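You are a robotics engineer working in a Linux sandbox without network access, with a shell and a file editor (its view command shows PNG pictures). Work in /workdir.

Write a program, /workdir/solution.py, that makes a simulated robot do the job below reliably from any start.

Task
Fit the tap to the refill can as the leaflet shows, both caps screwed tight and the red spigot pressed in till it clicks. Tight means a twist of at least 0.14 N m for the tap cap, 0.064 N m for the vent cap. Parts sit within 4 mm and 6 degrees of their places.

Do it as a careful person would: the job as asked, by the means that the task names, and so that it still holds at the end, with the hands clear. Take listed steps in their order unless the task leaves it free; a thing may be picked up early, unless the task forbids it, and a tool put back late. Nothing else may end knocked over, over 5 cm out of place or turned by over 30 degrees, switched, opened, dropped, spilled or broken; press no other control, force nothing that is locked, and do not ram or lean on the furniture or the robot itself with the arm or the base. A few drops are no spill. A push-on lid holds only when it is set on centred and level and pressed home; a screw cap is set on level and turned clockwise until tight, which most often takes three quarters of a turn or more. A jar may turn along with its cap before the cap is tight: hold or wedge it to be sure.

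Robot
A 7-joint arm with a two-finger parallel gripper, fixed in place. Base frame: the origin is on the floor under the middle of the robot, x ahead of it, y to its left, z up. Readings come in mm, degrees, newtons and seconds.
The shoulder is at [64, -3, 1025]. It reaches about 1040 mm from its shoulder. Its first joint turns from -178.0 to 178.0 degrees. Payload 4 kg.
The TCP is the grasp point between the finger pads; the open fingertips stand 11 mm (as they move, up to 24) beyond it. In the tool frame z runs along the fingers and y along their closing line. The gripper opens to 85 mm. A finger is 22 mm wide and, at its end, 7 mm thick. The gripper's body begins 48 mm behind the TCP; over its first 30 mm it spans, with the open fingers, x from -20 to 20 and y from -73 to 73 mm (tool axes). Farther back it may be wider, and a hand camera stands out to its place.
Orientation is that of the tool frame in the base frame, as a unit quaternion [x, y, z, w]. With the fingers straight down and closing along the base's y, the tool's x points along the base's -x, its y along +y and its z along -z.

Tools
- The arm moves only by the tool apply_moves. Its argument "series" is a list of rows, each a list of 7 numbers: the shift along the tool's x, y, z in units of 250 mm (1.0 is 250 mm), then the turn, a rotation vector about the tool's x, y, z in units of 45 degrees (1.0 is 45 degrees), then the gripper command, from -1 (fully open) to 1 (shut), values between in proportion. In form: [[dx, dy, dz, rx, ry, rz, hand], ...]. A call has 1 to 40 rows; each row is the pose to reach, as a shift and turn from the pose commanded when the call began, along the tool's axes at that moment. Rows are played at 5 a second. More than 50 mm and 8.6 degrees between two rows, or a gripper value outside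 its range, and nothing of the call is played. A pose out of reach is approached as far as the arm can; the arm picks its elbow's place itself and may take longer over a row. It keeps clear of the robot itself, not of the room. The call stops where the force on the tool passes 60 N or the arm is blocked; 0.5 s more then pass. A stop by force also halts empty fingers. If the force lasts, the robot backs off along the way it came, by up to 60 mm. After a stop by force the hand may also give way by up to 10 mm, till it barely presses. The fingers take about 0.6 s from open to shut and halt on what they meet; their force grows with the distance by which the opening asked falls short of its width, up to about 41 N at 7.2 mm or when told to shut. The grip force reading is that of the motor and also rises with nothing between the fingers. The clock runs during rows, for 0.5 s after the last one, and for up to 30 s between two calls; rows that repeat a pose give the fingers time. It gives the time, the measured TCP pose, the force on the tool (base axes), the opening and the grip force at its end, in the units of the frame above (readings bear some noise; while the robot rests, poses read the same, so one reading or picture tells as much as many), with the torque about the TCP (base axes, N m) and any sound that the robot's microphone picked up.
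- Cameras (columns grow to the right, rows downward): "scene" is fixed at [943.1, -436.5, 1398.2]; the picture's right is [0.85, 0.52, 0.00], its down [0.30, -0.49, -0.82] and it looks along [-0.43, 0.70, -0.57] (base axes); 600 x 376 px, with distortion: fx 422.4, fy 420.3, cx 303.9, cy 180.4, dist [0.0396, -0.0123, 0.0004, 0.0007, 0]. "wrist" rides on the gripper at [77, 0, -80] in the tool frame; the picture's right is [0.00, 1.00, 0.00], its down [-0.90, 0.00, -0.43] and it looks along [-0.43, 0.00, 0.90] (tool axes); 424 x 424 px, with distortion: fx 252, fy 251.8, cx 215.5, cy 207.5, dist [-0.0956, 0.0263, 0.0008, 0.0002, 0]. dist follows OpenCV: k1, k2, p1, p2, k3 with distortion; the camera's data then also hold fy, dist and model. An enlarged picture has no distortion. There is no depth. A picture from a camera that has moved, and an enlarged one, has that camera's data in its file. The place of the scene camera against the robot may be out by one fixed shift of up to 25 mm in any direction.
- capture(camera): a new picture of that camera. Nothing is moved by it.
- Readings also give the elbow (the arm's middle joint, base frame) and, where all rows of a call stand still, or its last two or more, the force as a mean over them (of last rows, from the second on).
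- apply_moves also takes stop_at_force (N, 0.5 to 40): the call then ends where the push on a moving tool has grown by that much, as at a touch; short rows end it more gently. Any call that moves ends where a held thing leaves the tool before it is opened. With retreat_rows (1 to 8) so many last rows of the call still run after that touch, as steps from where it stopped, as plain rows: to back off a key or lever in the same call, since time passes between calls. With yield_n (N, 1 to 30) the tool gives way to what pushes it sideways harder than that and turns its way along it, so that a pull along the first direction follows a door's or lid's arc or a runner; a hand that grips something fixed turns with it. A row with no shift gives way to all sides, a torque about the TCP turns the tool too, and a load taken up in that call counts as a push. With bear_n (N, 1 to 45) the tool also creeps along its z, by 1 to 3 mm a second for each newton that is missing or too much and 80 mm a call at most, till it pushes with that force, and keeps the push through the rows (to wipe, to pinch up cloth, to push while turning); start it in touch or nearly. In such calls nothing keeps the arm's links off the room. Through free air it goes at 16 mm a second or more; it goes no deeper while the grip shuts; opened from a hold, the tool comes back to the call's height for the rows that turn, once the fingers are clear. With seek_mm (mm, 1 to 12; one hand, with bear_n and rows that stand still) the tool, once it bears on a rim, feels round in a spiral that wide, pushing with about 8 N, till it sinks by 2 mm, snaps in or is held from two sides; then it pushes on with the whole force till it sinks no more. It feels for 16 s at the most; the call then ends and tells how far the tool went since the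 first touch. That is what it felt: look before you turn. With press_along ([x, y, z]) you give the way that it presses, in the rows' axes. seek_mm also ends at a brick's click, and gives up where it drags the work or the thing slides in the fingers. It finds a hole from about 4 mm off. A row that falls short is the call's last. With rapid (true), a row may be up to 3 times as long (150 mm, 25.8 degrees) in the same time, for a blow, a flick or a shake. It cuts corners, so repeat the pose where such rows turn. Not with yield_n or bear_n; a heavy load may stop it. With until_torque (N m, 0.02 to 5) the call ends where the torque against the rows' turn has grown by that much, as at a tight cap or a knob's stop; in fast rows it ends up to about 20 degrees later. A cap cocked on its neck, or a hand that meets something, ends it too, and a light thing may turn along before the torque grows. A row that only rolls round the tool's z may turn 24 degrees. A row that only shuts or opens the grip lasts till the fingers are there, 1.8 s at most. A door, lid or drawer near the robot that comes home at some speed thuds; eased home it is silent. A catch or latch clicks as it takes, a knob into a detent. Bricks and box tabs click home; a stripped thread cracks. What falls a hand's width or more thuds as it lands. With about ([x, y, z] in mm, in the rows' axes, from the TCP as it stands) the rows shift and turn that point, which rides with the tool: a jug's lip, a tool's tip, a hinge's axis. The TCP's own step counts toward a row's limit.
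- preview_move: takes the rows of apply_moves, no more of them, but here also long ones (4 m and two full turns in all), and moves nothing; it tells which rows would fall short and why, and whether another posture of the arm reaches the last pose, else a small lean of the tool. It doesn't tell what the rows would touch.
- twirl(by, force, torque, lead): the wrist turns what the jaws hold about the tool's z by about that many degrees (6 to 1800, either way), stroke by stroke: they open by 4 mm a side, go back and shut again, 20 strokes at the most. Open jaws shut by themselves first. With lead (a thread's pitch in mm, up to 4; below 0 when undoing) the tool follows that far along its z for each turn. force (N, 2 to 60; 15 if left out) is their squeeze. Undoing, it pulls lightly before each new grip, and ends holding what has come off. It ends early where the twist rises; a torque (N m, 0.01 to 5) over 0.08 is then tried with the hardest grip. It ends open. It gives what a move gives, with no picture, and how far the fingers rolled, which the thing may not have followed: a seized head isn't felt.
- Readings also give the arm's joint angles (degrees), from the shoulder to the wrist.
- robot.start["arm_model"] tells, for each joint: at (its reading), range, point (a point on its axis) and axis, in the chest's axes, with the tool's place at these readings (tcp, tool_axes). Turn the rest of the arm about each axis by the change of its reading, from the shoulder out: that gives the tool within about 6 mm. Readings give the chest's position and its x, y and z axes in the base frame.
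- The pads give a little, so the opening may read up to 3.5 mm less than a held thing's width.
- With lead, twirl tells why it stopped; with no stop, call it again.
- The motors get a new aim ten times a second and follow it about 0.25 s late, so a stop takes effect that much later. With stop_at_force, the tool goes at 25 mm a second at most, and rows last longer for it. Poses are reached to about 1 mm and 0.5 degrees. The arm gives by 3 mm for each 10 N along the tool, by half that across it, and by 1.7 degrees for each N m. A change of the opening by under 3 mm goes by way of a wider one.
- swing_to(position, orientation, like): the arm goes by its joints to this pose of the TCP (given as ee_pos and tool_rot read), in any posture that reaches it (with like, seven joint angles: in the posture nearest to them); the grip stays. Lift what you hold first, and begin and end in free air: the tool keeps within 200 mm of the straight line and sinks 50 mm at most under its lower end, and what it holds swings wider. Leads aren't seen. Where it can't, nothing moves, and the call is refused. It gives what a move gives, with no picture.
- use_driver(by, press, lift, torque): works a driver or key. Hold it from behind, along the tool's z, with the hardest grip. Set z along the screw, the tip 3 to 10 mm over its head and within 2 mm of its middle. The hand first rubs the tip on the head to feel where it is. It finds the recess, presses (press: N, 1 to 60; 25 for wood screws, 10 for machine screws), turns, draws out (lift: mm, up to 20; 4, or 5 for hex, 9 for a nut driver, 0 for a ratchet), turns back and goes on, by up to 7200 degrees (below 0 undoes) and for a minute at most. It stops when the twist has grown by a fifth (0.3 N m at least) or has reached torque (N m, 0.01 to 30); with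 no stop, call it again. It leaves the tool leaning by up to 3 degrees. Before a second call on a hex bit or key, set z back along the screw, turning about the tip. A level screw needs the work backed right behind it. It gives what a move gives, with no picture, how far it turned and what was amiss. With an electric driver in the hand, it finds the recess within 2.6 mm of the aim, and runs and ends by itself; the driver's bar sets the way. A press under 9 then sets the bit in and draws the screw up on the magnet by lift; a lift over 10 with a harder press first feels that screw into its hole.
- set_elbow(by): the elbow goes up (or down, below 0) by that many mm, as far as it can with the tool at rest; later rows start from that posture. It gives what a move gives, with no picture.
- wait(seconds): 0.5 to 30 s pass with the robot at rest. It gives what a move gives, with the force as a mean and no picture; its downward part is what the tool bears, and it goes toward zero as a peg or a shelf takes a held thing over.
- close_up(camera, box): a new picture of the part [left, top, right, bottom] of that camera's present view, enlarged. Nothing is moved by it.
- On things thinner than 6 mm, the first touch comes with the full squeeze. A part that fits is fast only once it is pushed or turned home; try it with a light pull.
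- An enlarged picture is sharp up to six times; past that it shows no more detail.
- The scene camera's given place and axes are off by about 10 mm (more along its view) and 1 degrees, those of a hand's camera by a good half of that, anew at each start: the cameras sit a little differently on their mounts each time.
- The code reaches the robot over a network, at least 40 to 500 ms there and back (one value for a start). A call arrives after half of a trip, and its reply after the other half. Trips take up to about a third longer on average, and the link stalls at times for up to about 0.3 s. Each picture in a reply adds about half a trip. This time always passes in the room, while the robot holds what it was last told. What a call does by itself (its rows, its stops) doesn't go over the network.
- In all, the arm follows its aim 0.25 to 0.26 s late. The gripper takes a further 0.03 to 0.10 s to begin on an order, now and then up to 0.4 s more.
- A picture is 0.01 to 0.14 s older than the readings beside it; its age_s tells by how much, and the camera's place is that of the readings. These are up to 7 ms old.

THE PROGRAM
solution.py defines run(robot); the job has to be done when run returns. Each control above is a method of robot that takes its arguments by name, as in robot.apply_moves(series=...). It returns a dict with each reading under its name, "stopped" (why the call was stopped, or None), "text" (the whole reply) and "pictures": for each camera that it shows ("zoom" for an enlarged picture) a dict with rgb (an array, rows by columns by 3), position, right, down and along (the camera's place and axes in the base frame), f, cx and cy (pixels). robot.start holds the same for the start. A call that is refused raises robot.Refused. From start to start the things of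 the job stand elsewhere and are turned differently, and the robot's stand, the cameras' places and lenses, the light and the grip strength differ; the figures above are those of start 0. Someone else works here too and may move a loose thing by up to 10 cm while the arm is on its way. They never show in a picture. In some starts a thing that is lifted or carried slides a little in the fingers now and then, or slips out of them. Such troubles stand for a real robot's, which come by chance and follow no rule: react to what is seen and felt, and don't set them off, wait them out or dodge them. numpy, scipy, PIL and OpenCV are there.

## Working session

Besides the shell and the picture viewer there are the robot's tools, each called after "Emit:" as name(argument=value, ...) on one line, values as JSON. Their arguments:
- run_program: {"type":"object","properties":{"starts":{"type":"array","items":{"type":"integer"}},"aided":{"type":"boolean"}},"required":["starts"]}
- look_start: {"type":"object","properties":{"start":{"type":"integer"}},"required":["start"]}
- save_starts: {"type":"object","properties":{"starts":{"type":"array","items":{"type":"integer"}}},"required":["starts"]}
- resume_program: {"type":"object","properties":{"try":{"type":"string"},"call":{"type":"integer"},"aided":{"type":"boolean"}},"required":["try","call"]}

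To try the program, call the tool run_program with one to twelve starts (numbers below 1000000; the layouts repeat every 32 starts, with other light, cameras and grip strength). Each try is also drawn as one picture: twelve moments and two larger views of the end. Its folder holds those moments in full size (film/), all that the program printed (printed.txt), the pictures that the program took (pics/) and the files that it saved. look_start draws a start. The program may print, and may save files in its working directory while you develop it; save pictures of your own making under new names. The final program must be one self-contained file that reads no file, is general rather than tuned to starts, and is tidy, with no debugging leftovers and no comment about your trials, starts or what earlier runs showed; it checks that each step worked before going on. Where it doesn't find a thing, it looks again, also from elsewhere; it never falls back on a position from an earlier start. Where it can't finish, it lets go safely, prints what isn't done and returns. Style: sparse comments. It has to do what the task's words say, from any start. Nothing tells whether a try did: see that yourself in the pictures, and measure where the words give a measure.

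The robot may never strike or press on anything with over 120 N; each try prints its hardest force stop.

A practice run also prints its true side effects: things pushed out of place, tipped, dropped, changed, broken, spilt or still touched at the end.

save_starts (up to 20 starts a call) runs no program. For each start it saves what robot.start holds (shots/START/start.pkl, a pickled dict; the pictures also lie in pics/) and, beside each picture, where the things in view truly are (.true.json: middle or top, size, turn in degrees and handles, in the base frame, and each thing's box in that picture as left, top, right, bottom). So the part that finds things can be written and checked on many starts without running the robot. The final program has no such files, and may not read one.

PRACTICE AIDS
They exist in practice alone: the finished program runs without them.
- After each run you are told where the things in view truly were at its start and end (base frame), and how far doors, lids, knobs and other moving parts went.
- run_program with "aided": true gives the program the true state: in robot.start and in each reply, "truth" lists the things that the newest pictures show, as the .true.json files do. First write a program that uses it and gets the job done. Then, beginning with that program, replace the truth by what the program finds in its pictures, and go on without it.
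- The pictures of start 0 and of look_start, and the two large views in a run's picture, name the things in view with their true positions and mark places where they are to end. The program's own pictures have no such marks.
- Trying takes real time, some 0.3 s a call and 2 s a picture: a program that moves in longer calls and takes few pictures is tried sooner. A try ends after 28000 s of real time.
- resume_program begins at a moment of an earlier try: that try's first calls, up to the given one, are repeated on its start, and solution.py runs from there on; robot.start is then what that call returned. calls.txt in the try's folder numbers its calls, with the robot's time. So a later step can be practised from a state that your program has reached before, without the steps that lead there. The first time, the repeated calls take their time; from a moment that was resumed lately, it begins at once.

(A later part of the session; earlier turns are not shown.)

```bash
cd /workdir; cat src/40_eyes.py src/50_find.py
```

```text
# ---------------------------------------------------------------- looking

def grown(mask, pixels):
    return cv2.distanceTransform((~mask).astype(np.uint8), cv2.DIST_L2, 3) <= pixels


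def largest_blob(view, colour):
    """The middle and area of the largest patch of that colour, and whether all of it is in view."""
    count, labels, stats, middles = cv2.connectedComponentsWithStats((view.shade(colour) > 0.5).astype(np.uint8))
    if count < 2:
        return None, 0, False
    k = 1 + stats[1:, cv2.CC_STAT_AREA].argmax()
    rim = grown(labels == k, 3)
    whole = not (rim & view.blind).any() and not rim[[0, -1]].any() and not rim[:, [0, -1]].any()
    return middles[k], stats[k, cv2.CC_STAT_AREA], whole


def guess_can(views):
    """Roughly where the can is, from the size of the largest yellow patch."""
    best = None
    for view in views:
        middle, area, _ = largest_blob(view, "yellow")
        size = np.sqrt(area) / view.f
        if size > 0.07 and (best is None or size > best[0]):
            best = size, view.pose(view.rays(middle) * 165 / size)


class Eyes:
    """The hand camera."""
    SIGHT = unit(np.array([0, -0.28, 1]))

    def __init__(self, robot, arm, room):
        self.robot, self.arm, self.room = robot, arm, room
        self.lens = robot.start["pictures"]["wrist"]
        self.given = arm.pose.inv() @ View(self.lens).given
        self.mount = Pose()

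    def snap(self, point=None, radius=None, at_load=False):
        """A picture of the whole view, or an enlarged one of a ball round a point."""
        rows, columns = self.lens["rgb"].shape[:2]
        corner, side = np.zeros(2), min(rows, columns)
        if radius:
            v = (self.arm.pose @ self.given @ self.mount).local(point)
            xy, depth = v[:2] / max(v[2], 20), max(v[2], 20)
            xy = xy * (1 + self.lens["dist"][0] * min(xy @ xy, 1))
            side = np.clip(2 * radius * self.lens["f"] / depth, 70, side)
            corner = np.clip(xy * self.lens["f"] + [self.lens["cx"], self.lens["cy"]] - side / 2, 0, [columns - side, rows - side])
        reply = self.robot.close_up(camera="wrist", box=[int(c) for c in (*corner, *(corner + side))])
        view = View(reply["pictures"]["zoom"])
        view.tool = Pose(self.arm.pose.p, view.given.R @ self.given.R.T)
        view.given = view.tool @ self.given
        view.pose = view.given @ self.mount
        hand = Model("black", [*finger_bodies(self.arm.width), lathe((40, -75), (40, -67))])
        margin = 1.3 if self.mount.p.any() else 9
        view.blind = grown(hand.mask(view.tool, view), margin * view.f / 110)
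        if self.arm.load and not at_load:
            part, held = self.arm.load
            view.blind |= grown(part.mask(view.tool @ held, view), 4 * view.f / 110)
        keep(_sys._getframe(1).f_code.co_name + "<" + _sys._getframe(2).f_code.co_name, view)  # DEV
        return view

    def viewpoint(self, point, distance, elevations, unlike=(), subject=None):
        """A nearby, clear pose of the tool that looks at the point, from another side than before."""
        arm, options = self.arm, []
        camera = (self.given @ self.mount).inv()
        for bearing, elevation in itertools.product(range(0, 360, 20), elevations):
            back = turn(Z, bearing) @ turn(Y, -elevation) @ X
            apart = min([angle(back, v.pose.p - point) for v in unlike], default=90)
            for spin in range(0, 360, 30):
                tool = Pose(point + back * distance, turn(back, spin) @ shortest_turn(self.SIGHT, -back)) @ camera
                if arm.reaches(tool, 140, 25):
                    cost = (abs(arm.roll(tool) - arm.joints[6]) / 150 + np.linalg.norm(tool.p - arm.pose.p) / 400
                            + max(0, 42 - apart) / 5 + angle(tool.axis, -Z) / 60)
                    options.append((cost, len(options), tool, back))
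        points = arm.points()
        for _, _, tool, back in sorted(options):
            sight = point + back * np.arange(45, distance, 15)[:, None]
            if self.room.gap(tool(points)) > 30 and self.room.gap(sight, [subject], table=False) > 18:
                return tool
        return None

    def look(self, point, radius, count, distance=240, elevations=(55, 65, 75), subject=None, before=()):
        """Enlarged pictures of a place from several sides."""
        views = []
        for _ in range(count):
            for far, angles in ((distance, elevations), (distance + 70, range(35, 90, 10))):
                tool = self.viewpoint(point, far, angles, [*before, *views], subject)
                if tool:
                    self.arm.travel(tool)
                    views.append(self.snap(point, radius))
                    break
        return views

    def overview(self, bearing, radius, lean, roll, lower=0):
        """A wide picture from high up, at that bearing from the robot."""
        arm, out = self.arm, turn(Z, bearing)
        tool = arm.rolled(arm.shoulder + out @ [radius, 0, 130 - lower], out @ unit(np.array([*lean, -1.0])), roll)
        arm.travel(tool)
        return self.snap()


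# ---------------------------------------------------------------- finding things

def overlap(model, pose, views):
    """How well the model's outline and the patch of its colour cover each other, 0 to 1."""
    shares = []
    for view in views:
        inside = model.mask(pose, view)
        around = grown(inside, 0.35 * model.radius * view.scale(pose(model.middle))) & ~inside & ~view.blind
        inside &= ~view.blind
        if inside.sum() > 100:
            shade = view.shade(model.colour)
            shares.append(shade[inside].sum() / (inside.sum() + shade[around].sum()))
    return float(np.mean(shares)) if shares else 0.0


def share(model, pose, views):
    """How much of the model's patch in the pictures has its colour, 0 to 1."""
    shades = np.concatenate([[], *(view.shade(model.colour)[model.mask(pose, view) & ~view.blind] for view in views)])
    return float(shades.mean()) if len(shades) > 100 else 0.0


def find_can(views):
    """The can's pose in wide pictures, or None."""
    rough = guess_can(views)
    if rough is None:
        return None
    normal, right, used = 0.01 * np.eye(3), 0.01 * rough, []
    for view in views:
        middle, area, whole = largest_blob(view, "yellow")
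        if area > 1200:
            ray = unit(view.pose.R @ view.rays(middle))
            across = np.eye(3) - np.outer(ray, ray)
            if np.linalg.norm(across @ (rough - view.pose.p)) < 250:
                weight = 1.0 if whole else 0.1
                normal, right = normal + weight * across, right + weight * across @ view.pose.p
                used.append(view)
    middle = np.linalg.solve(normal, right)
    stages = [(r, True) for r in (35, 35, 30, 25, 20, 15, 15, 10, 10, 8)]
    poses = [fit(CAN, Pose(middle, turn(Z, yaw)).shifted(turn(Z, yaw) @ [-45, 0, -80]), used[:5], stages, UPRIGHT)
             for yaw in range(0, 360, 45)]
    poses += [fit(CAN, max(poses, key=lambda p: overlap(CAN, p, used)) @ Pose((80, 0, 0), turn(Z, 180)), used, stages[5:], UPRIGHT)]
    pose = max(poses, key=lambda p: overlap(CAN, p, used))
    pose = fit(CAN, pose, used, [(6, True), (6, True), (4, False), (3, False), (3, False)], UPRIGHT)
    note("can", pose.p, round(pose.yaw, 1), "overlap", round(overlap(CAN, pose, used), 2))  # DEV
    return pose if overlap(CAN, pose, used) > 0.62 else None


def find_leaflet(points, can, views):
    """The leaning sheet's pose, or None: its plane from the features on it, its ends from the table beside it."""
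    height = points[:, 2] - can.p[2]
    points = points[(height > 15) & (height < 290) & (np.linalg.norm(points - can.p, axis=1) < 750)]
    points = points[np.min([s.gap(can.local(points)) for s in CAN.solids], axis=0) > 10]
    if len(points) < 20:
        return None
    rng, best = np.random.default_rng(0), np.zeros(len(points), bool)
    for a, b, c in points[rng.integers(len(points), size=(1500, 3))]:
        normal = np.cross(b - a, c - a)
        if np.linalg.norm(normal) > 1000 and 0.2 < abs(unit(normal)[2]) < 0.85:
            on = np.abs((points - a) @ unit(normal)) < 4
            best = on if on.sum() > best.sum() else best
    if best.sum() < 20:
        return None
    middle = points[best].mean(0)
    normal = np.linalg.svd(points[best] - middle, full_matrices=False)[2][2]
    normal *= np.sign(normal[2])
    along = unit(np.cross(Z, normal))
    up = np.cross(normal, along)
    pose = Pose(middle - up * (middle[2] - can.p[2]) / up[2], np.array([along, up, normal]).T)
    xs = np.arange(-500.0, 500, 2)
    foot = pose(box(xs, range(8, 80, 6), [0])).reshape(len(xs), -1, 3)
    paper, seen = np.zeros((2, len(xs)))
    for view in views:
        uv = view.project(foot)
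        clear = view.sees(uv) & (view.sample(CAN.mask(can, view).astype(np.float32), uv) == 0)
        clear &= unit(view.pose.p - pose.p) @ normal > 0.3
        bare = view.shade("wood") * (1 - view.shade("yellow"))
        paper += ((view.sample(view.shade("white") - bare, uv) * clear).sum(1))
        seen += clear.sum(1)
    middle = xs[np.convolve(paper / (seen + 3), np.ones(LEAFLET_WIDTH // 2), "same").argmax()]
    note("leaflet", best.sum(), pose([middle, 0, 0]), round(heading(along), 1), round(angle(up, Z), 1))  # DEV
    return pose.shifted(along * middle)


class Plan:
    """The table seen from above, put together from wide pictures."""
    CELL = 2.5

    def __init__(self, views, room):
        self.views, self.table, self.can = views, room.table, room.things[CAN]
        steps = np.arange(-700, 700, self.CELL)
        self.xy = np.stack(np.meshgrid(steps, steps), -1) + self.can.p[:2]
        self.on_can = CAN.solids[0].gap(self.can.local(self.points(70))) < 0
        self.weights = {}
        self.hidden = {view: view.blind | (LEAFLET in room.things and grown(LEAFLET.mask(room.things[LEAFLET], view), 1))
                       for view in views}

    def points(self, height):
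        return np.dstack([self.xy, np.full(self.xy.shape[:2], self.table + height)])

    def warp(self, view, image, height):
        lens = np.array([[view.f, 0, view.centre[0]], [0, view.f, view.centre[1]], [0, 0, 1]])
        origin = np.r_[self.xy[0, 0], self.table + height] - view.pose.p
        matrix = lens @ view.pose.R.T @ np.array([X * self.CELL, Y * self.CELL, origin]).T
        return cv2.warpPerspective(image.astype(np.float32), matrix, self.xy.shape[:2],
                                   flags=cv2.INTER_LINEAR | cv2.WARP_INVERSE_MAP)

    def mosaic(self, image, height):
        """What the pictures show at each cell at that height; near and steep pictures count most."""
        if height not in self.weights:
            self.weights[height] = []
            for view in self.views:
                drop = view.pose.p[2] - self.table - height
                far = ((self.xy - view.pose.p[:2]) ** 2).sum(2).astype(np.float32) + drop ** 2
                seen = ~self.hidden[view] & ~(CAN.mask(self.can, view) & (height < CAN_TOP))
                steep = (far < 3 * drop ** 2) * (drop * 450 / far) ** 2
                self.weights[height].append(steep * (self.warp(view, seen, height) > 0.99))
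        weights = self.weights[height]
        return (sum(self.warp(v, image(v), height) * w for v, w in zip(self.views, weights))
                / (sum(weights) + 0.03)).astype(np.float32)

    def coloured(self, colour, height):
        return self.mosaic(lambda view: view.shade(colour), height)

    def band(self, inner, outer):
        steps = np.arange(-np.ceil(outer / self.CELL), np.ceil(outer / self.CELL) + 1) * self.CELL
        radius = np.hypot(*np.meshgrid(steps, steps))
        return ((radius >= inner) & (radius <= outer)).astype(np.uint8)

    def mean(self, image, inner, outer):
        kernel = self.band(inner, outer)
        return cv2.filter2D(image, -1, kernel / kernel.sum())

    def candidates(self, part, count=3):
        """The likeliest places of a part's middle, on the table or on the can, best first."""
        inside, outside, heights = {
            STRAINER: ((0, 20), [(36, 46)], (26, 36)), RING: ((18, 22), [(0, 11), (30, 38)], (4, 14, 24)),
            CAP: ((0, 22), [(42, 52)], (26,)), SPIGOT: ((0, 9), [(26, 34)], (12, 30)),
            VENT: ((0, 9), [(21, 28)], (14, 24))}[part]
        found = []
        for height in (*heights, CAN_TOP + heights[0]):
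            shade = self.coloured(part.colour, height)
            shade = cv2.morphologyEx(shade, cv2.MORPH_TOPHAT, self.band(0, part.radius + 16))
            ground = (self.coloured("yellow", height) if height > CAN_TOP
                      else self.coloured("wood", height) + 0.3 * self.coloured("mat", height))
            ground = self.mean(ground, *outside[-1])
            score = self.mean(shade, *inside) - 0.8 * np.max([self.mean(shade, *b) for b in outside], axis=0)
            score *= ramp(ground, 0.1, 0.4) * (self.on_can == (height > CAN_TOP))
            peaks = (score > 0.15) & (score == cv2.dilate(score, np.ones((15, 15), np.uint8)))
            found += [(score[i, j], np.r_[self.xy[i, j], self.table + height]) for i, j in np.argwhere(peaks)]
        kept = []
        for score, point in sorted(found, key=lambda f: -f[0]):
            if all(np.linalg.norm(point - other) > 35 for other in kept[:count]) and len(kept) < count:
                kept.append(point)
                note("  candidate", part.name, round(float(score), 2), point)  # DEV
        return kept

    def board(self):
        """The pose of the parts board, which is yellower than the table, or None."""
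        wood = np.float32(self.coloured("wood", BOARD_TOP) * (1 - self.coloured("yellow", BOARD_TOP)) > 0.7)
        tint = self.mosaic(lambda v: (v.smooth[..., 0] - v.smooth[..., 2]) / (v.smooth[..., [0, 2]].sum(2) + 8), BOARD_TOP)
        black = self.mean(self.coloured("black", 28), 0, 12)
        cells = np.stack(np.meshgrid(*[np.arange(-64, 65) * self.CELL] * 2, [0]), -1)[:, :, 0]

        def average(patch):
            kernel = (patch / patch.sum()).astype(np.float32)
            cover = cv2.filter2D(wood, -1, kernel)
            return cv2.filter2D(tint * wood, -1, kernel) / (cover + 1e-3), cover

        best = 0, None
        for yaw in range(0, 180, 4):
            gap = (np.abs(cells @ turn(Z, yaw)) - [85, 100, 200]).max(2)
            (inside, covered), (beside, framed) = average(gap < 0), average((gap > 3) & (gap < 22))
            score = (inside - beside) * ramp(covered, 0.45, 0.65) * ramp(framed, 0.3, 0.5)
            if score.max() > best[0]:
                best = score.max(), Pose([*self.xy.reshape(-1, 2)[score.argmax()], self.table], turn(Z, yaw))
        if best[0] < 0.03:
            return None
        pose = fit(Model("wood", [BOARD.solids[0].points]), best[1], self.views, [(r, False) for r in (7, 5, 4, 3)], UPRIGHT[[0, 1, 3]])

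        def holder(pose):
            j, i = np.round((pose(HOLDER)[:2] - self.xy[0, 0]) / self.CELL).astype(int).clip(0, len(black) - 1)
            return black[i, j]

        note("  board", round(float(best[0]), 3), pose.p, round(pose.yaw, 1))  # DEV
        return max((pose, pose.turned(turn(Z, 180))), key=holder)

    def clutter(self, colour):
        """Points on the things of that colour that stand about."""
        shades = {view: cv2.dilate(view.shade(colour), np.ones((2, 2), np.uint8)) for view in self.views}
        return np.vstack([self.points(h)[::2, ::2][self.mosaic(shades.get, h)[::2, ::2] > 0.7] for h in (14, 24, 36, 50, 65)])

    def spots(self):
        """Points with bare table all round them."""
        wood = self.coloured("wood", 0) * (1 - self.coloured("yellow", 0))
        return self.points(0)[::8, ::8][self.mean(wood, 0, 50)[::8, ::8] > 0.93]


def near_edge(spots, shoulder):
    """The line along which the bare table ends toward the robot: with (x, y, 1) it gives the way beyond it."""
    if len(spots) < 30:
        return np.zeros(3)
    hull = ConvexHull(spots[:, :2], qhull_options="QJ")
    lengths = np.linalg.norm(np.diff(hull.points[hull.simplices], axis=1)[:, 0], axis=1)
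    return hull.equations[(lengths * (hull.equations @ [*shoulder[:2], 1] > 0)).argmax()]


def rating(part, pose, views):
    return support(part, pose, views) + 0.5 * overlap(part, pose, views)


def shows(model, pose, views, least=0.45):
    edges, colour = support(model, pose, views), share(model, pose, views)
    return edges > least and colour > 0.4 or edges > 0.8 and colour > 0.12


def refine(part, pose, views, free=ANY):
    """The pose fitted from a guess that is some millimetres off."""
    coarse = [(min(reach, 4.5) if part is RING else reach, True) for reach, _ in COARSE]
    tries = [fit(part, pose, views, coarse + FINE, free), fit(part, pose, views, [(4, False), (3, False)] + FINE, free)]
    return max(tries, key=lambda p: rating(part, p, views))


def hollow_up(pose, views):
    """Whether the vent cap is the other way round: its hollow shows dark, and a groove runs round its closed end."""
    def light(points):
        return np.log(view.sample(view.smooth, view.project(pose(points)))[..., 1] + 4)

    evidence = 0.0
    for view in views:
        eye = unit(pose.local(view.pose.p) - VENT.middle)
        if abs(eye[2]) > 0.62:
            end = VENT.height * (eye[2] > 0)
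            hollow, rim = light([circle(r, end, n=16) for r in (3, 5.5, 8)]), light([circle(10.6, end)])
            evidence += eye[2] * (np.median(rim) - np.percentile(hollow, 25) - 0.3)
        else:
            wall = np.array([np.roll(circle(12.5, z, n=72), 10, 0)[:21] for z in np.arange(0.5, 16.6, 0.25)])
            wall = light(wall @ turn(Z, heading(eye)).T).mean(1)
            groove = (wall[:-8] + wall[8:]) / 2 - wall[4:-4]
            evidence += 4 * (groove[:16].max() - groove[-16:].max())
    return evidence > 0


def ring_guesses(middle, views):
    """The poses near that point, at any slant, in which the ring would lie on black in all pictures."""
    steps, rim = np.arange(-62, 63, 2.0), 11
    cells = (middle + box(steps, steps, steps)).reshape(len(steps), -1, 3)
    black = np.min([v.sample(v.shade("black"), v.project(cells), 0.4) for v in views], axis=0).reshape([len(steps)] * 3)
    cells, found = cells.reshape(*black.shape, 3)[rim:-rim, rim:-rim, rim:-rim].reshape(-1, 3), []

    def along(points):
        return np.mean([black[tuple(slice(rim + k, len(steps) - rim + k) for k in cell)]
                        for cell in np.round(points / 2).astype(int)], axis=0)

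    for tilt in range(0, 91, 15):
        for R in (turn(Z, way) @ turn(Y, tilt) for way in range(0, 360 if tilt else 1, 15)):
            score = along(circle(20.3, 0, n=20) @ R.T) - 0.5 * along(circle(8, 0, n=4) @ R.T)
            found.append((score.max(), Pose(cells[score.argmax()] - R @ RING.middle, R)))
    return [pose for _, pose in sorted(found, key=lambda pair: -pair[0])[:5]]


def recognise(part, middle, views, table):
    """The part's pose near that point and over the table, whichever way it lies, or None."""
    def guesses(axes):
        for axis, yaw in itertools.product(axes, range(0, part.period or 1, 45)):
            R = shortest_turn(Z, axis) @ turn(Z, yaw)
            yield fit(part, Pose(middle - R @ part.middle, R), views, [(14, True)] * (0 if part is RING else 3), SLIDE)

    def rated(guess, free):
        pose = fit(part, refine(part, guess, views, free), views, FINE)
        return rating(part, pose, views) - 0.3 * (pose(part.points)[:, 2].min() < table - 3.5), pose

    best = max((rated(guess, UPRIGHT) for guess in guesses([Z])), key=lambda t: t[0])
    if best[0] < 1.2:
        middle = best[1](part.middle) if best[0] > 0.6 and part is not RING else middle
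        others = ring_guesses(middle, views) if part is RING else guesses([Z, *circle(0.5, 0.87, n=4), -Z, *circle(1, 0, n=8)])
        best = max([(best[0] + 0.02, best[1]), *(rated(guess, ANY) for guess in others)], key=lambda t: t[0])
    pose = best[1]
    if part is VENT and hollow_up(pose, views) or part is RING and pose.tilt > 90:
        pose = fit(part, pose.turned(turn(pose.R[:, 0], 180), pose(part.middle)), views, FINE)
    mark(views, part, pose)  # DEV
    note("  recognise", part.name, pose(part.middle), "tilt", round(pose.tilt, 1), "yaw", round(pose.yaw), "sup", round(support(part, pose, views), 2), "ov", round(overlap(part, pose, views), 2), "sh", round(share(part, pose, views), 2))  # DEV
    return pose if shows(part, pose, views) and best[0] > 0.85 else None
```

```bash
cd /workdir; cat src/60_job.py
```

```text
# ---------------------------------------------------------------- finding and handling the parts

class Bench:
    """Keeps track of the things on the table, and carries parts."""
    SWEEP = [(-55, 520, (0.1, 0), -80, 0), (-35, 470, (0.35, 0.35), -60, 50), (-15, 520, (0.1, 0), -10, 0),
             (5, 480, (0.2, -0.4), 40, 40), (30, 500, (0.05, 0), 90, 0), (0, 430, (0.55, 0), 130, 60),
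             (-30, 540, (0, -0.1), 100, 20)]
    ON_TABLE = UPRIGHT[[0, 1, 3]]

    def __init__(self, robot):
        self.robot, self.room = robot, Room()
        self.arm = Arm(robot, self.room)
        self.eyes = Eyes(robot, self.arm, self.room)
        self.guesses, self.last_seen, self.fitted = {}, {}, {}
        self.spots, self.edge = [], np.zeros(3)
        self.home = self.taken_from = self.arm.pose

    @property
    def can(self):
        return self.room.things[CAN]

    def set_can(self, pose):
        self.room.things[CAN] = pose
        self.room.things.update({part: pose @ place for part, place in self.fitted.items()})

    def set_fitted(self, part, pose):
        self.fitted[part] = self.can.inv() @ pose
        self.room.things[part] = pose

    def sweep(self, bearing):
        return [self.eyes.overview(bearing + aside, *rest) for aside, *rest in self.SWEEP]

    def survey(self):
        """Calibrates the hand camera and maps the table."""
        rough = guess_can([View(self.robot.start["pictures"]["scene"])])
        bearings = ([] if rough is None else [heading(rough - self.arm.shoulder)]) + [0, 60, -60, 115, -115]
        for bearing in bearings:
            views = self.sweep(bearing)
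            mount, points = calibrate(views)
            if mount:
                self.eyes.mount = mount
                for view in views:
                    view.pose = view.given @ mount
                can = find_can(views)
                if can:
                    break
        else:
            raise Trouble("the can was not found")
        room = self.room
        self.set_can(can)
        room.table = can.p[2]
        leaflet = find_leaflet(points, can, views)
        if leaflet:
            room.things[LEAFLET] = leaflet
        plan = Plan(views, room)
        board = plan.board()
        if board:
            room.things[BOARD] = board
        for part in PARTS:
            self.expect(part, plan.candidates(part))
        blue = plan.clutter("blue")
        blue = blue[np.linalg.norm(blue - self.last_seen.get(CAP, can.p), axis=1) > 120]
        clutter = np.vstack([plan.clutter("green"), blue])
        clutter = clutter[room.gap(clutter[:, None], table=False) > 30]
        room.clutter = cKDTree(clutter) if len(clutter) else None
        self.spots = plan.spots()
        self.edge = near_edge(self.spots, self.arm.shoulder)
        self.measure_can()

    def expect(self, part, points):
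        self.guesses[part] = points
        if points:
            self.room.things[part] = Pose([*points[0][:2], max(self.room.table + 5, points[0][2] - 36)])
            self.last_seen[part] = points[0]

    def bare(self, views):
        """Blinds the pictures where fitted parts hide the can."""
        for view, part in itertools.product(views, self.fitted):
            view.blind |= grown(part.crown.mask(self.room.things[part], view), 2 * view.scale(self.can.p + CAN_TOP * Z))
        return views

    def measure_can(self):
        for attempt in range(4):
            if attempt:
                self.set_can(find_can(self.views_round(self.can((40, 0, 100)))) or self.can)
            views = self.bare(self.eyes.look(self.can((40, 0, 140)), 125, 3, distance=300, subject=CAN))
            can = refine(CAN, self.can, views, UPRIGHT)
            mark(views, CAN, can)  # DEV
            note("can", can.p, round(can.yaw, 2), "sup", [round(support(CAN, can, [v]), 2) for v in views])  # DEV
            if views and min(support(CAN, can, [view]) for view in views) > 0.55:
                self.set_can(can)
                self.room.table = can.p[2]
                return
        raise Trouble("the can was not found")

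    def views_round(self, point):
        return self.eyes.look(point, None, 3, distance=400, elevations=(60, 70, 80), subject=CAN)

    def views_by_can(self):
        """Wide pictures of the table on each side of the can."""
        sides = self.can([(-105, 0, 0), (40, 120, 0), (215, 0, 0), (40, -120, 0)])
        return [view for side in sides for view in self.eyes.look(side, None, 1, distance=380, elevations=(60, 70, 80))]

    def study(self, part, point, before):
        """Close pictures of a place, and the part's pose in them or None; a part at their edge is looked at anew."""
        for _ in range(3):
            views = self.eyes.look(point, part.radius + 30, 3, subject=part, before=before)
            pose = views and recognise(part, point, views, self.room.table)
            if not pose:
                break
            middle = np.maximum(pose(part.middle), [-np.inf, -np.inf, self.room.table + part.height / 3])
            if np.linalg.norm(middle - point) < 26 and pose(part.points)[:, 2].min() > self.room.table - 3.5:
                return views, pose
            point, before = middle, views
        return views, None

    def locate(self, part):
        """The part's pose; it is looked for ever wider where it is not at its last place."""
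        last = self.last_seen.get(part, self.can.p)
        bearing = heading(self.can.p - self.arm.shoulder)
        searches = [None, lambda: self.views_round(last), self.views_by_can,
                    *(functools.partial(self.sweep, bearing + aside) for aside in (0, -25, 35))]
        wide, tried = [], []
        for search in searches:
            if search:
                wide = wide[-7:] + search()
                self.expect(part, Plan(wide, self.room).candidates(part) if wide else [])
            for point in self.guesses[part]:
                visits = [views for place, views in tried if np.linalg.norm(place - point) < 25]
                if len(visits) < 2:
                    views, pose = self.study(part, point, sum(visits, []))
                    tried.append((point, views))
                    if pose:
                        self.expect(part, [pose(part.middle)])
                        self.room.things[part] = pose
                        return pose
        raise Trouble(f"the {part.name} was not found")

    def examine(self, part, pose):
        """The place of a part on the can, measured from three sides, or None where it isn't there."""
        model = part.crown
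        views = self.eyes.look(pose(model.middle), model.radius + 16, 3, distance=210, elevations=(45, 55, 65), subject=part)

        def merit(p):
            return support(model, p, views) + share(model, p, views)

        best = max((fit(model, pose, views, stages + FINE) for stages in ([], [(4, True), (3, True), (2, True)])), key=merit)
        if support(model, best, views) < 0.6:
            best = max([best] + [refine(model, pose.shifted(Z * up), views) for up in (0, 6, 12)], key=merit)
        mark(views, model, best)  # DEV
        note("examine", part.name, self.can.local(best.p), "tilt", round(best.tilt, 1), "yaw", round(wrap(best.yaw - self.can.yaw), 1), round(support(model, best, views), 2), round(share(model, best, views), 2))  # DEV
        self.fitted.pop(part, None)
        if not shows(model, best, views, 0.72):
            best = self.study(part, pose(part.middle), views)[1]
        if not best:
            return None
        self.expect(part, [best(part.middle)])
        if best.tilt > 25 or np.linalg.norm((self.can.local(best.p) - part.seat.p)[:2]) > 9:
            return None
        self.set_fitted(part, best)
        return self.fitted[part]

    def clearance(self, tool, width, without, back):
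        """The hand's distance from the room there and on its way in; -inf where it is out of reach."""
        poses = [tool.shifted(back * t) for t in (0, 0.3, 0.6, 1)]
        if not (self.arm.reaches(poses[0]) and self.arm.reaches(poses[-1])):
            return -np.inf
        points = np.vstack([tool(hand_points(width))] + [pose(hand_points(width + SPARE)) for pose in poses])
        return (self.room.gap(points[:, None], without) - np.tile(margins(width), 5)).min()

    def pick_cost(self, part, pose, hold):
        """How awkward that hold is on the table; inf where the hand cannot be there."""
        tool = pose @ hold
        gap = self.clearance(tool, hold.width, [part, STRAINER, *NECKS] if part in self.fitted else [part], -tool.axis * 50)
        if tool.axis[2] > -0.3 or gap < -0.5:
            return np.inf
        return (180 - tool.tilt) / 14 + max(0, 6 - gap) ** 2 / 8 + self.arm.strain(tool)

    def seat_cost(self, part, hold, seat):
        """How awkward it is to hold the part at that place on the can; inf where the hand cannot be there."""
        tool = self.can @ seat @ hold
        gap = self.clearance(tool, hold.width, [part, STRAINER, RING, *NECKS], Z * 50)
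        if gap < 1.5:
            return np.inf
        return hold.lean / 14 + max(0, 15 - gap) / 5 + self.arm.strain(tool)

    def best_seat(self, part, hold, seats):
        """The least cost, and its seat, among seats that each have a cost of their own."""
        def cost(seat):
            total = seats[seat] + self.seat_cost(part, hold, seat)
            if total < np.inf and isinstance(part, Cap):
                total += 2 * (self.seat_cost(part, hold, spun(seat, [-60])[0]) == np.inf)
            return total

        return min(((cost(seat), seat) for seat in seats), key=lambda pair: pair[0])

    def choose_hold(self, part, pose, seats):
        """The best hold that leads to a seat, else the one that suits laying the part down anew; and which it is."""
        options = [(extra + self.pick_cost(part, pose, hold), hold) for hold, extra in part.holds.items()
                   if (pose.R @ hold.axis)[2] < -0.3]
        options = sorted((pair for pair in options if pair[0] < np.inf), key=lambda pair: pair[0] + pair[1].lean / 14)
        best = np.inf, None
        for cost, hold in options[:80]:
            if cost + hold.lean / 14 < best[0] and hold.lean <= 90:
                total = cost + self.best_seat(part, hold, seats)[0]
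                best = (total, hold) if total < best[0] else best
        note("  holds", len(options), round(best[0], 1))  # DEV
        if best[1]:
            return best[1], True

        def outlook(pair):
            return pair[0] + min([angle(R[2], Z) / 9 for R in part.ways_to_lay(pair[1])], default=25)

        return min(options, key=outlook, default=(0, None))[1], False

    def pick(self, part, pose, hold):
        """Takes the part up; tells whether that worked."""
        arm, tool = self.arm, pose @ hold
        depth = (tool.local(pose(part.points))[:, 2]).min()
        back = tool.shifted(-tool.axis * (tip(hold.width) - depth + 14))
        model = part.crown if self.fitted.pop(part, None) else part
        note("pick", part.name, "lean", round(hold.lean), "w", hold.width, "tool lean", round(180 - tool.tilt), "roll", round(arm.roll(tool)))  # DEV
        arm.preset(hold.width + SPARE)
        if not arm.travel(back):
            return False
        arm.settle(back)
        view = self.eyes.snap(pose(model.middle), model.radius + 14)
        seen = fit(model, pose, [view], FINE, SLIDE[:2])
        mark([view], model, seen)  # DEV
        note("  hover", seen.p - pose.p, round(support(model, seen, [view]), 2), round(share(model, seen, [view]), 2))  # DEV
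        if not shows(model, seen, [view]) or np.linalg.norm(seen.p - pose.p) > 2.5:
            return False
        if arm.line(tool, step=8, stop_at_force=5) or np.linalg.norm(arm.pose.p - tool.p) < 2.5:
            arm.grip(hold.width - part.squeeze)
            note("  gripped", arm.width, arm.reply["gripper_force"], arm.force)  # DEV
            if part is SPIGOT and 6 < arm.width < 11 and hold.lean <= 90 and abs(hold.R[2, 1]) < 0.5:
                # A slanting wing rolls up flat between the pads.
                pose, hold = pose @ Pose(R=turn(Z, wrap(heading(hold.R[:, 1]) - 90, 180))), Hold(hold.p, hold.R, 8)
            if arm.holds() and -11 < arm.width - hold.width < 6:
                arm.load, self.taken_from = (part, arm.pose.inv() @ pose), arm.pose
                del self.room.things[part]
                if arm.line(arm.aim.shifted(Z * 45), step=9, stop_at_force=9) or not arm.holds():
                    return True
                self.room.things[part], arm.load = pose, None
            arm.grip(hold.width + SPARE)
        arm.line(back, step=15)
        return False

    def inspect(self):
        """Measures how the part sits in the fingers; tells whether it is still there."""
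        arm = self.arm
        part, held = arm.load
        if not arm.holds():
            return False
        view = self.eyes.snap(arm.pose(held(part.middle)), part.radius + 14, at_load=True)
        before = view.tool @ held

        def merit(p):
            off_centre = max(0, abs(view.tool.local(p(part.middle))[1]) - 2.2)
            slid = np.linalg.norm(p(part.middle) - before(part.middle)) + angle(p.axis, before.axis) / 4
            return support(part, p, [view], inner=True) - 0.15 * off_centre - 0.03 * max(0, slid - 2)

        pose = fit(part, before, [view], FINE, anchor=0.5)
        pinch, centre, across = view.tool(Z * (tip(arm.width) - 6)), before, view.tool.R[:, 1]
        down = unit(across * across[2] - Z + 1e-3 * view.tool.axis)
        for _ in range(3):
            if merit(pose) > 0.8:
                break
            starts = [centre.turned(turn(across, swing), pinch).shifted(down * slide)
                      for swing in (0, -12, 12, -25, 25) for slide in (0, -5, 5, 10)]
            starts += spun(centre, (-40, -20, 20, 40) if part.period else ())
            tries = [pose] + [refine(part, start, [view]) for start in starts]
            centre = pose = max(tries, key=lambda p: merit(p) + 0.5 * overlap(part, p, [view]))
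            if pose is tries[0]:
                break
        now = view.tool.inv() @ pose
        mark([view], part, pose)  # DEV
        note("  in hand", now(part.middle) - held(part.middle), Rot.from_matrix(now.R @ held.R.T).as_rotvec(degrees=True), round(support(part, pose, [view]), 2), round(support(part, pose, [view], True), 2), round(share(part, pose, [view]), 2), arm.width)  # DEV
        if shows(part, pose, [view]):
            arm.load = part, now
        return True

    def sight(self, model):
        """The can's pose by one picture, from where the hand is, of the can or of its tap cap; or None."""
        pose = self.room.things[model]
        if model is CAN:
            views = self.bare([self.eyes.snap()])
            seen = refine(CAN, pose, views, self.ON_TABLE)
        else:
            views = [self.eyes.snap(pose(model.middle), model.radius + 15)]
            seen = fit(model, pose, views, [(3, False)] + FINE, SLIDE[:2])
        mark(views, model, seen)  # DEV
        note("  target", seen.p - pose.p, round(seen.yaw - pose.yaw, 2), round(support(model, seen, views), 2), round(share(model, seen, views), 2))  # DEV
        if not shows(model, seen, views):
            return None
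        return seen if model is CAN else self.can.shifted(seen.p - pose.p)

    def carry(self, goal):
        """Takes the held part to the tool's goal; in case it falls, low and away from the table's edge and other parts."""
        arm = self.arm
        others = [self.last_seen[part][:2] for part in PARTS if part in self.room.things and part not in self.fitted]

        def risk(poses):
            path = np.array([pose(arm.load[1].p) for pose in poses])
            beyond = path[:, :2] @ self.edge[:2] + self.edge[2]
            lengths = np.linalg.norm(np.diff(path, axis=0), axis=1)
            over = sum(ramp(np.linalg.norm(path[:, :2] - other, axis=1), 65, 35) for other in others)
            return lengths @ ((path[:, 2] - self.room.table + 30) * (0.3 + np.exp(np.minimum(beyond, 150) / 70)) + 120 * over)[1:]

        start, end = arm.carried.p, goal(arm.load[1].p)
        aside = np.cross(Z, unit(end - start))
        vias = [*end + circle(160, 0, n=12), *((start + end) / 2 + aside * by for by in (-90, -50, 50, 90))]
        vias = [end, *(via for via in vias if self.edge @ [*via[:2], 1] < 25
                       and np.linalg.norm((via - start)[:2]) < np.linalg.norm((end - start)[:2]) + 120)]
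        ways = [poses for poses in (arm.low_route(goal, via) for via in vias) if poses]
        note("carry", len(vias), [(len(w), round(risk(w) / 1000)) for w in ways])  # DEV
        return arm.follow(min(ways, key=risk)) if ways else arm.travel(goal)

    def hover(self, part, seats):
        """Brings the held part over its seat, lined up by sight; gives that seat, or None."""
        arm, seat, measured = self.arm, None, False
        for _ in range(10):
            if seat is None or self.seat_cost(part, arm.hold, seat) == np.inf:
                cost, seat = self.best_seat(part, arm.hold, seats)
                if cost == np.inf:
                    return None
            goal = (self.can @ seat @ arm.hold).shifted(Z * part.lift)
            if np.linalg.norm(goal.p[:2] - arm.aim.p[:2]) > 25 or turn_between(goal, arm.aim) > 18:
                self.carry(goal)
            if not arm.holds():
                return None
            arm.settle(goal)
            if not self.inspect():
                return None
            seen = self.sight(CAP if part is SPIGOT else CAN)
            moved = np.linalg.norm(seen(seat.p) - self.can(seat.p)) if seen else np.inf
            if moved > 4 and not measured or 6 < moved < np.inf:
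                self.measure_can()
                measured, seat = True, None
                continue
            if part is SPIGOT and moved < 1.5:
                self.set_can(seen)
            error = (self.can @ seat).inv() @ arm.carried
            if np.linalg.norm(error.p[:2]) < 1.6 and error.tilt < 2.5:
                return seat
        return None

    def lower(self, pose, force=4, beyond=3):
        """Lets the held part down to that pose; tells whether it touched."""
        arm = self.arm
        goal = Pose(pose.p - arm.aim.R @ arm.load[1].p, arm.aim.R)
        arm.line(Pose([*goal.p[:2], arm.aim.p[2] - 2], goal.R))
        free = arm.line(goal.shifted(-beyond * Z), step=2.5, stop_at_force=force)
        note("  lowered", (pose.inv() @ arm.carried).p, round((pose.inv() @ arm.carried).tilt, 1), arm.force, free)  # DEV
        return not free

    def press(self, force, **options):
        arm = self.arm
        arm.play([arm.aim] * 6, bear_n=force, press_along=(-Z @ arm.aim.R).tolist(), **options)
        note("  press", force, options, self.can.local(arm.carried.p), arm.force, arm.heard, arm.reply["text"][:400] if options else "")  # DEV

    def deliver(self, part, seats):
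        """Sets the held part on one of its seats, feeling for the way in where it meets a rim; gives that seat, or None."""
        def short():
            return self.can.local(arm.carried.p)[2] - seat.p[2] > part.slack

        arm = self.arm
        for _ in range(3):
            seat = self.hover(part, seats)
            if not seat:
                break
            self.lower(self.can @ seat, beyond=3 if part is RING else 5)
            if arm.holds() and short() and part is not RING:
                self.press(4, seek_mm=4)
            if not (arm.holds() and short()):
                return seat
            arm.line(arm.aim.shifted(Z * 12))
        return None

    def release(self, rise=30):
        arm = self.arm
        part, pose = arm.load[0], arm.carried
        self.expect(part, [pose(part.middle)])
        self.room.things[part] = pose
        arm.grip(min(arm.width + SPARE + 1, 85))
        arm.load = None
        arm.line(arm.aim.shifted(Z * rise), step=15)

    def free_spots(self, part):
        """Level places with room for the part, those in easy reach first."""
        spots, rim = [], circle(part.radius + 3, 0, n=12)
        for spot in self.spots:
            spot = np.r_[spot[:2], self.room.table]
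            if BOARD in self.room.things and (BOARD.solids[0].gap(self.room.things[BOARD].local(spot + rim + 5 * Z)) < 0).all():
                spot[2] += BOARD_TOP
            if self.room.gap(spot + rim + 14 * Z, table=False) > 10:
                spots.append(spot)
        return sorted(spots, key=lambda spot: abs(np.linalg.norm((spot - self.arm.shoulder)[:2]) - 570))

    def rests(self):
        """Poses in which the held part can be laid on the table, the most upright first."""
        part, hold = self.arm.load[0], self.arm.hold
        spots = self.free_spots(part)[:60:2]
        ways = [(self.taken_from @ self.arm.load[1]).R, *part.ways_to_lay(hold)]
        for R in sorted(ways, key=lambda R: 0 if R[2, 2] > 0.9999 else 1 if abs(R[2, 2]) < 0.35 else 2):
            follow = min(part.holds, key=lambda h: (R @ h.axis)[2] + abs(h.lean - 54) / 20 + 3 * abs(h.R[:, 1] @ R[2]))
            options = []
            for spot, yaw in itertools.product(spots, range(0, 360, 30)):
                pose = part.resting(turn(Z, yaw) @ R, spot)
                cost = self.pick_cost(part, pose, hold)
                if cost < np.inf and abs(R[2, 2]) < 0.35:
                    cost += min(20, *(self.pick_cost(part, pose, h) for h in (follow, flipped(follow))))
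                options.append((cost + len(options) / 200, pose))
            yield from (pose for cost, pose in sorted(options, key=lambda pair: pair[0])[:24:12] if cost < np.inf)

    def put_down(self):
        """Lays the held part on the table, else where it came from."""
        arm = self.arm
        part = arm.load[0]
        for pose in itertools.chain(self.rests(), [self.taken_from @ arm.load[1]]):
            note("put down", pose.p, round(pose.tilt), "tool lean", round(180 - (pose @ arm.hold).tilt))  # DEV
            above = (pose @ arm.hold).shifted(Z * 25)
            self.carry(above)
            if not self.inspect():
                return self.lost()
            arm.settle((pose @ arm.hold).shifted(Z * 25))
            if self.lower(pose, force=3, beyond=5):
                break
            arm.line(above)
        self.release(part.height + 15)

    def lost(self):
        """Notes that the part has left the fingers."""
        arm = self.arm
        part = arm.load[0]
        self.guesses[part], self.last_seen[part] = [], np.r_[arm.carried.p[:2], self.room.table + 40]
        arm.load = None
        arm.preset(60)

    def fetch(self, part, seats, fussy=False):
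        """Finds the part and sets it on one of its seats, which it gives; if fussy, on one of the best."""
        arm, misses, relaid = self.arm, 0, 0
        for _ in range(10):
            pose = self.room.things[part] if part in self.fitted else self.locate(part)
            if not part.period:
                pose = Pose(pose.p, turn(Z, heading(pose.axis)) @ turn(Y, pose.tilt))
            offered = {seat: cost for seat, cost in seats.items() if cost < 4 or relaid > 1 or not fussy}
            hold, direct = self.choose_hold(part, pose, offered)
            if hold is None:
                misses += 1
                if misses > 1:
                    raise Trouble(f"the {part.name} lies where the hand cannot take it")
            elif self.pick(part, pose, hold):
                seat = self.inspect() and direct and self.deliver(part, offered)
                if seat:
                    return seat
                relaid += arm.holds() and pose.tilt < 45
                self.put_down() if arm.holds() else self.lost()
        raise Trouble(f"the {part.name} could not be brought to the can")
```

```bash
cd /workdir; cat src/70_fit.py src/90_run.py
```

```text
# ---------------------------------------------------------------- the job

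def seats_at(pose, period=0):
    """A seat in all its turns, each with a cost for how far that turn shows."""
    return {seat: period and min(abs(wrap(seat.yaw - pose.yaw, period)) / 5, 12) for seat in spun(pose)}


class Job(Bench):
    def over_neck(self, direction, height, width):
        """The tool's pose over the big neck with its fingertips at that height, closing along about that heading."""
        for lean, aside, half in itertools.product(both_ways(SLIGHT), (0, 20, -20, 45, -45, 90), (0, 180)):
            tool = Pose(self.can.p) @ grasp(height + 4, height, width, direction + aside + half, lean)
            if self.clearance(tool, 50, [*NECKS, *self.fitted], Z * 40) > 2:
                return tool
        raise Trouble("the neck is out of reach")

    def centre_on_neck(self, direction):
        """Closes the fingers lightly round the neck's rim, which lines up what lies on it."""
        arm, tool = self.arm, self.over_neck(direction, NECK_TOP - 3, 47)
        arm.preset(62)
        arm.travel(tool.shifted(Z * 25))
        arm.settle(tool.shifted(Z * 25))
        if arm.line(tool, step=5, stop_at_force=4):
            arm.grip(44)
            note("  centred", arm.width, arm.force)  # DEV
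            arm.grip(62)
        arm.line(tool.shifted(Z * 25), step=15)

    def pat_ring(self, direction):
        arm, tool = self.arm, self.over_neck(direction, RING.seat.p[2] + RING.height, 36)
        arm.preset(36)
        arm.travel(tool.shifted(Z * 12))
        arm.line(tool.shifted(-3 * Z), step=2, stop_at_force=5)
        note("  patted", arm.pose.p - tool.p, arm.force)  # DEV
        arm.line(tool.shifted(Z * 25), step=15)

    def fit_strainer(self):
        for _ in range(4):
            self.fetch(STRAINER, seats_at(STRAINER.seat))
            self.release()
            for tries in range(3):
                place = self.examine(STRAINER, self.can @ STRAINER.seat)
                if place is None or place.tilt > 3 or abs(place.p[2] - STRAINER.seat.p[2]) > 2.5:
                    break
                off = place(FLANGE.middle)[:2]
                if np.linalg.norm(off) < (1.0, 1.2, 2.5)[tries]:
                    return
                if np.linalg.norm(off) > 2:
                    self.measure_can()
                else:
                    self.centre_on_neck(heading(off) + self.can.yaw)
        raise Trouble("the strainer does not sit in the neck")

    def fit_ring(self):
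        for _ in range(4):
            collar = self.fitted[STRAINER](Z * STRAINER.height) * [1, 1, 0]
            seat = self.fetch(RING, seats_at(RING.seat.shifted(collar)))
            self.release()
            for tries in range(4):
                place = self.examine(RING, self.can @ seat)
                off = np.linalg.norm(place.p[:2]) if place else np.inf
                flat = off < 6 and place.tilt < 2 and place.p[2] < RING.seat.p[2] + 0.9
                if flat and off < (1.6, 2, 3, 3)[tries]:
                    return
                if off > 6 or tries == 3:
                    break
                direction = self.can.yaw + heading(place.p if flat else place.axis)
                self.centre_on_neck(direction)
                if not flat:
                    self.pat_ring(direction)
        raise Trouble("the sealing ring does not sit on the strainer")

    def on_neck(self, cap):
        """The held cap's place on the can, as the hand tells it."""
        place = self.can.inv() @ self.arm.carried
        return Pose([*cap.seat.p[:2], place.p[2]], turn(Z, place.yaw))

    def free_turn(self, cap):
        """How far the hand can turn the held cap clockwise."""
        if not (self.arm.load and self.arm.holds()) or self.arm.hold.lean > 40:
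            return 0
        place, hold = self.can.inv() @ self.arm.carried, self.arm.hold
        return next((by - 5 for by in range(5, 330, 5)
                     if self.seat_cost(cap, hold, place.turned(turn(Z, -by))) == np.inf), 325)

    def twist(self):
        """The torque that the hand puts on the held cap, clockwise."""
        arm = self.arm
        return arm.torque[2] + np.cross(arm.pose.p - arm.carried.p, arm.force)[2] / 1000

    def roll_cap(self, by, step, press, **options):
        """Turns the held cap clockwise while bearing on it; gives how far it went."""
        arm, start = self.arm, self.arm.pose
        n = int(np.ceil(by / step))
        for first in range(0, n, 38):
            axis = (arm.aim @ arm.load[1]).p
            steps = np.arange(1, min(n - first, 38) + 1) * by / n
            poses = [arm.aim.turned(turn(Z, -a), axis) for a in steps]
            if press:
                poses.append(poses[-1])
                options.update(bear_n=press, press_along=(-Z @ arm.aim.R).tolist())
            if not arm.play(poses, **options):
                break
        went = (heading(start.R[:, 1]) - heading(arm.pose.R[:, 1]) + 15) % 360 - 15
        note("  rolled", round(went), "of", round(by), (self.can.inv() @ arm.carried).p, "yaw", round((self.can.inv() @ arm.carried).yaw), "T", round(self.twist(), 2), arm.force, arm.width, "J", arm.joints[[2, 6]], "STOP" if arm.stopped else "")  # DEV
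        return went

    def let_go(self, cap):
        if self.arm.load:
            place = self.on_neck(cap)
            self.release(cap.height + 8)
            self.set_fitted(cap, self.can @ place.shifted(Z * max(0, cap.seat.p[2] - place.p[2])))

    def turning_hold(self, cap, place):
        """The hold from which the hand can turn the cap farthest, or None."""
        best, grip = (0, None), cap.grips[0]
        for lean in both_ways(SLIGHT):
            holds = [grasp(grip.pinch, grip.lowest, cap.hold(grip, 0, 0).width, spin, lean) for spin in range(0, 360, 6)]
            fits = [self.seat_cost(cap, hold, place) < np.inf for hold in holds]
            for k, hold in enumerate(holds):
                run = 6 * next((n for n in range(50) if not fits[k - n]), 50) - 6
                merit = run * (1 - abs(lean) / 60)
                if merit > best[0] and fits[(k + 1) % 60] and cap.hold(grip, 6 * k, lean):
                    best = merit, hold
            if best[0] > 90:
                break
        return best[1]

    def regrip(self, cap):
        """Lets go of a cap on its neck and takes it anew; tells whether that worked."""
        arm = self.arm
        self.let_go(cap)
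        for attempt in range(2):
            if attempt:
                self.measure_can()
                if not self.examine(cap, self.room.things[cap]):
                    return False
            place = self.fitted[cap]
            off = place.p - cap.seat.p
            if np.linalg.norm(off[:2]) > 5 or off[2] > cap.thread + 4.5 or place.tilt > 15:
                return False
            place = Pose([*cap.seat.p[:2], place.p[2]], turn(Z, place.yaw))
            hold = self.turning_hold(cap, place)
            if hold is None:
                raise Trouble(f"the hand cannot turn the {cap.name}")
            above = (self.can @ place @ hold).shifted(Z * (cap.height + 8))
            arm.preset(hold.width + SPARE)
            arm.travel(above)
            arm.settle(above)
            can = self.sight(CAN)
            if can and np.linalg.norm(can(place.p) - self.can(place.p)) < 4:
                self.set_can(can)
            elif attempt == 0:
                continue
            view = self.eyes.snap((self.can @ place)(cap.middle), cap.radius + 14)
            seen = refine(cap, self.can @ place, [view], UPRIGHT[[2, 3]])
            mark([view], cap, seen)  # DEV
            note("  regrip lean", round(hold.lean), self.can.local(seen.p) - place.p, round(wrap(seen.yaw - self.can.yaw - place.yaw), 1), round(support(cap, seen, [view]), 2), round(share(cap, seen, [view]), 2))  # DEV
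            check = fit(cap, seen, [view], FINE, SLIDE[:2])
            note("   check", check.p - seen.p, round(support(cap, check, [view]), 2))  # DEV
            if not (shows(cap, check, [view], 0.75) and np.linalg.norm(check.p - (self.can @ place).p) < 5):
                if attempt == 0:
                    continue
                seen = self.can @ place
            tool = Pose(seen.p, self.can.R @ place.R) @ hold
            arm.settle(Pose([*tool.p[:2], arm.aim.p[2] - 3], tool.R))
            if arm.line(tool, step=8, stop_at_force=6) or arm.pose.p[2] - tool.p[2] < 3:
                arm.grip(0)
                del self.fitted[cap], self.room.things[cap]
                arm.load = cap, arm.pose.inv() @ seen
                return arm.holds() and -3.6 < arm.width - hold.width < 1.6
            arm.line(above, step=15)
        return False

    def can_turned(self):
        """How far the can has turned along since it was last sighted."""
        before = self.can.yaw
        self.set_can(self.sight(CAN) or self.can)
        return wrap(before - self.can.yaw)

    def tighten_cap(self):
        """Turns on in small steps, holding the can down through the cap, till the twist is well over tight."""
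        press, twists = 18, []
        for step in range(1, 37):
            if self.free_turn(CAP) < 5 and not self.regrip(CAP):
                return False
            self.roll_cap(3, 1.5, press)
            twists.append(self.twist() / CAP.tight)
            if twists[-1] > 4 or step > 1 and min(twists[-2:]) > 2.5:
                return True
            if step % 4 == 0:
                if self.can_turned() > 4:
                    if np.median(twists[-4:]) > 2:
                        return True
                    press = min(press + 8, 34)
                elif max(twists[-4:]) < 0.7:
                    return False
        return False

    def tighten_vent(self):
        """Turns on till the pads slip round the small cap, and ends while they push it clockwise."""
        twists = []
        for step in range(1, 41):
            if self.free_turn(VENT) < 10 and not self.regrip(VENT):
                return False
            self.roll_cap(6, 3, 0)
            twists.append(self.twist() / VENT.tight)
            firm = np.flatnonzero(np.array(twists) > 1.7)
            if twists[-1] > 1.7 and len(firm) >= 4 and (np.ptp(firm) >= 8 or self.can_turned() > 4):
                return True
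            if step >= 6 and max(twists[-6:]) < 1:
                return False
        return False

    def drive(self, cap):
        """Screws on a cap that stands on its neck; tells whether it came tight."""
        arm, turned, stalls = self.arm, 0, 0
        while turned < 360 * cap.thread / cap.PITCH + 540 and stalls < 5:
            if self.free_turn(cap) < 10 and not self.regrip(cap):
                return False
            left = 360 * (self.on_neck(cap).p[2] - cap.seat.p[2] - 1) / cap.PITCH
            went = self.roll_cap(max(min(self.free_turn(cap), max(left, 36)), 5), 4, 8 if left > 36 else 12,
                                 until_torque=cap.tight + 0.07)
            turned += went
            height = self.on_neck(cap).p[2] - cap.seat.p[2]
            if not arm.holds() or turned > 450 and height > cap.thread - 1.5:
                return False
            if arm.stopped or left <= 36 and self.can_turned() > 4:
                stalls += 1
                if height < 3 and (self.tighten_cap() if cap is CAP else self.tighten_vent()):
                    note("TURNED", turned)  # DEV
                    return True
                self.let_go(cap)
            elif went < 3:
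                stalls += 1
                self.let_go(cap)
        return False

    def screw(self, cap):
        # The cap is set on turned back by what its thread takes, so that it ends as the leaflet shows.
        seats = seats_at(cap.seat @ Pose(Z * cap.thread, turn(Z, 360 * cap.thread / cap.PITCH)), cap.period)
        place = None
        for _ in range(4):
            if place is None or place.tilt > 4 or place.p[2] > cap.seat.p[2] + cap.thread - 1.5:
                self.fetch(cap, seats, fussy=True)
                self.arm.grip(0)
            tight = self.drive(cap)
            self.let_go(cap)
            self.measure_can()
            place = self.examine(cap, self.room.things[cap])
            if tight and place and place.tilt < 4 and np.linalg.norm(place.p - cap.seat.p) < 2:
                return
        raise Trouble(f"the {cap.name} does not come tight")

    def fit_cap(self):
        self.screw(CAP)

    def fit_vent(self):
        self.measure_can()
        self.screw(VENT)

    def clicked(self):
        return "click" in self.arm.heard or "snap" in self.arm.heard

    def fit_spigot(self):
        arm, fast = self.arm, False
        for tries in range(5):
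            cap = self.fitted[CAP]
            home = Pose(cap(SPIGOT.seat.p - CAP.seat.p), turn(Z, cap.yaw))
            seats = seats_at(home.shifted(14 * Z), SPIGOT.period)
            arm.heard = ""
            seat = self.fetch(SPIGOT, seats)
            # With its wing well across, it is left standing loosely in the bore and taken anew.
            if seats[seat] < 4 or tries:
                self.lower(self.can @ seat.shifted(-14 * Z))
                for force in (15, 25, 35):
                    if arm.holds() and not fast:
                        self.press(force)
                        fast = self.clicked()
                if arm.holds() and not fast:
                    light_pull = float(np.clip(arm.force[2] + 4, 4, 40))
                    fast = not arm.line(arm.aim.shifted(Z * 14), step=1, stop_at_force=light_pull)
            self.release()
            place = self.examine(SPIGOT, self.can @ seat.shifted(-14 * Z))
            if (fast or self.clicked()) and place and place.tilt < 4 and np.linalg.norm(place.p - home.p) < 2:
                return
            fast = False
        raise Trouble("the spigot does not click in")

    def withdraw(self):
        """Lets go of what is held and takes the hand clear."""
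        arm = self.arm
        if arm.load and arm.holds():
            part = arm.load[0]
            off = self.can.local(arm.carried.p) - part.seat.p
            self.release(60) if np.linalg.norm(off[:2]) < 4 and off[2] < 12 else self.put_down()
        arm.load = None
        arm.preset(85)
        arm.travel(self.home)


def run(robot):
    robot = Counted(robot)  # DEV
    job = Job(robot)
    steps = [("finding the can and the parts", job.survey), ("the strainer in the neck", job.fit_strainer),
             ("the sealing ring on the strainer", job.fit_ring), ("the tap cap screwed tight", job.fit_cap),
             ("the spigot pressed in", job.fit_spigot), ("the vent cap screwed tight", job.fit_vent)]
    try:
        while steps:
            steps[0][1]()
            steps.pop(0)
        print("The tap is fitted.")
    except Exception as trouble:
        import traceback; traceback.print_exc(file=_OUT)  # DEV
        print(f"Stopped: {trouble}. Not done: {'; '.join(name for name, _ in steps)}.")
    finally:  # DEV
        dump()  # DEV
    try:
        job.withdraw()
    except (Trouble, robot.Refused) as trouble:
        print(f"The hand could not be taken clear: {trouble}")
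```

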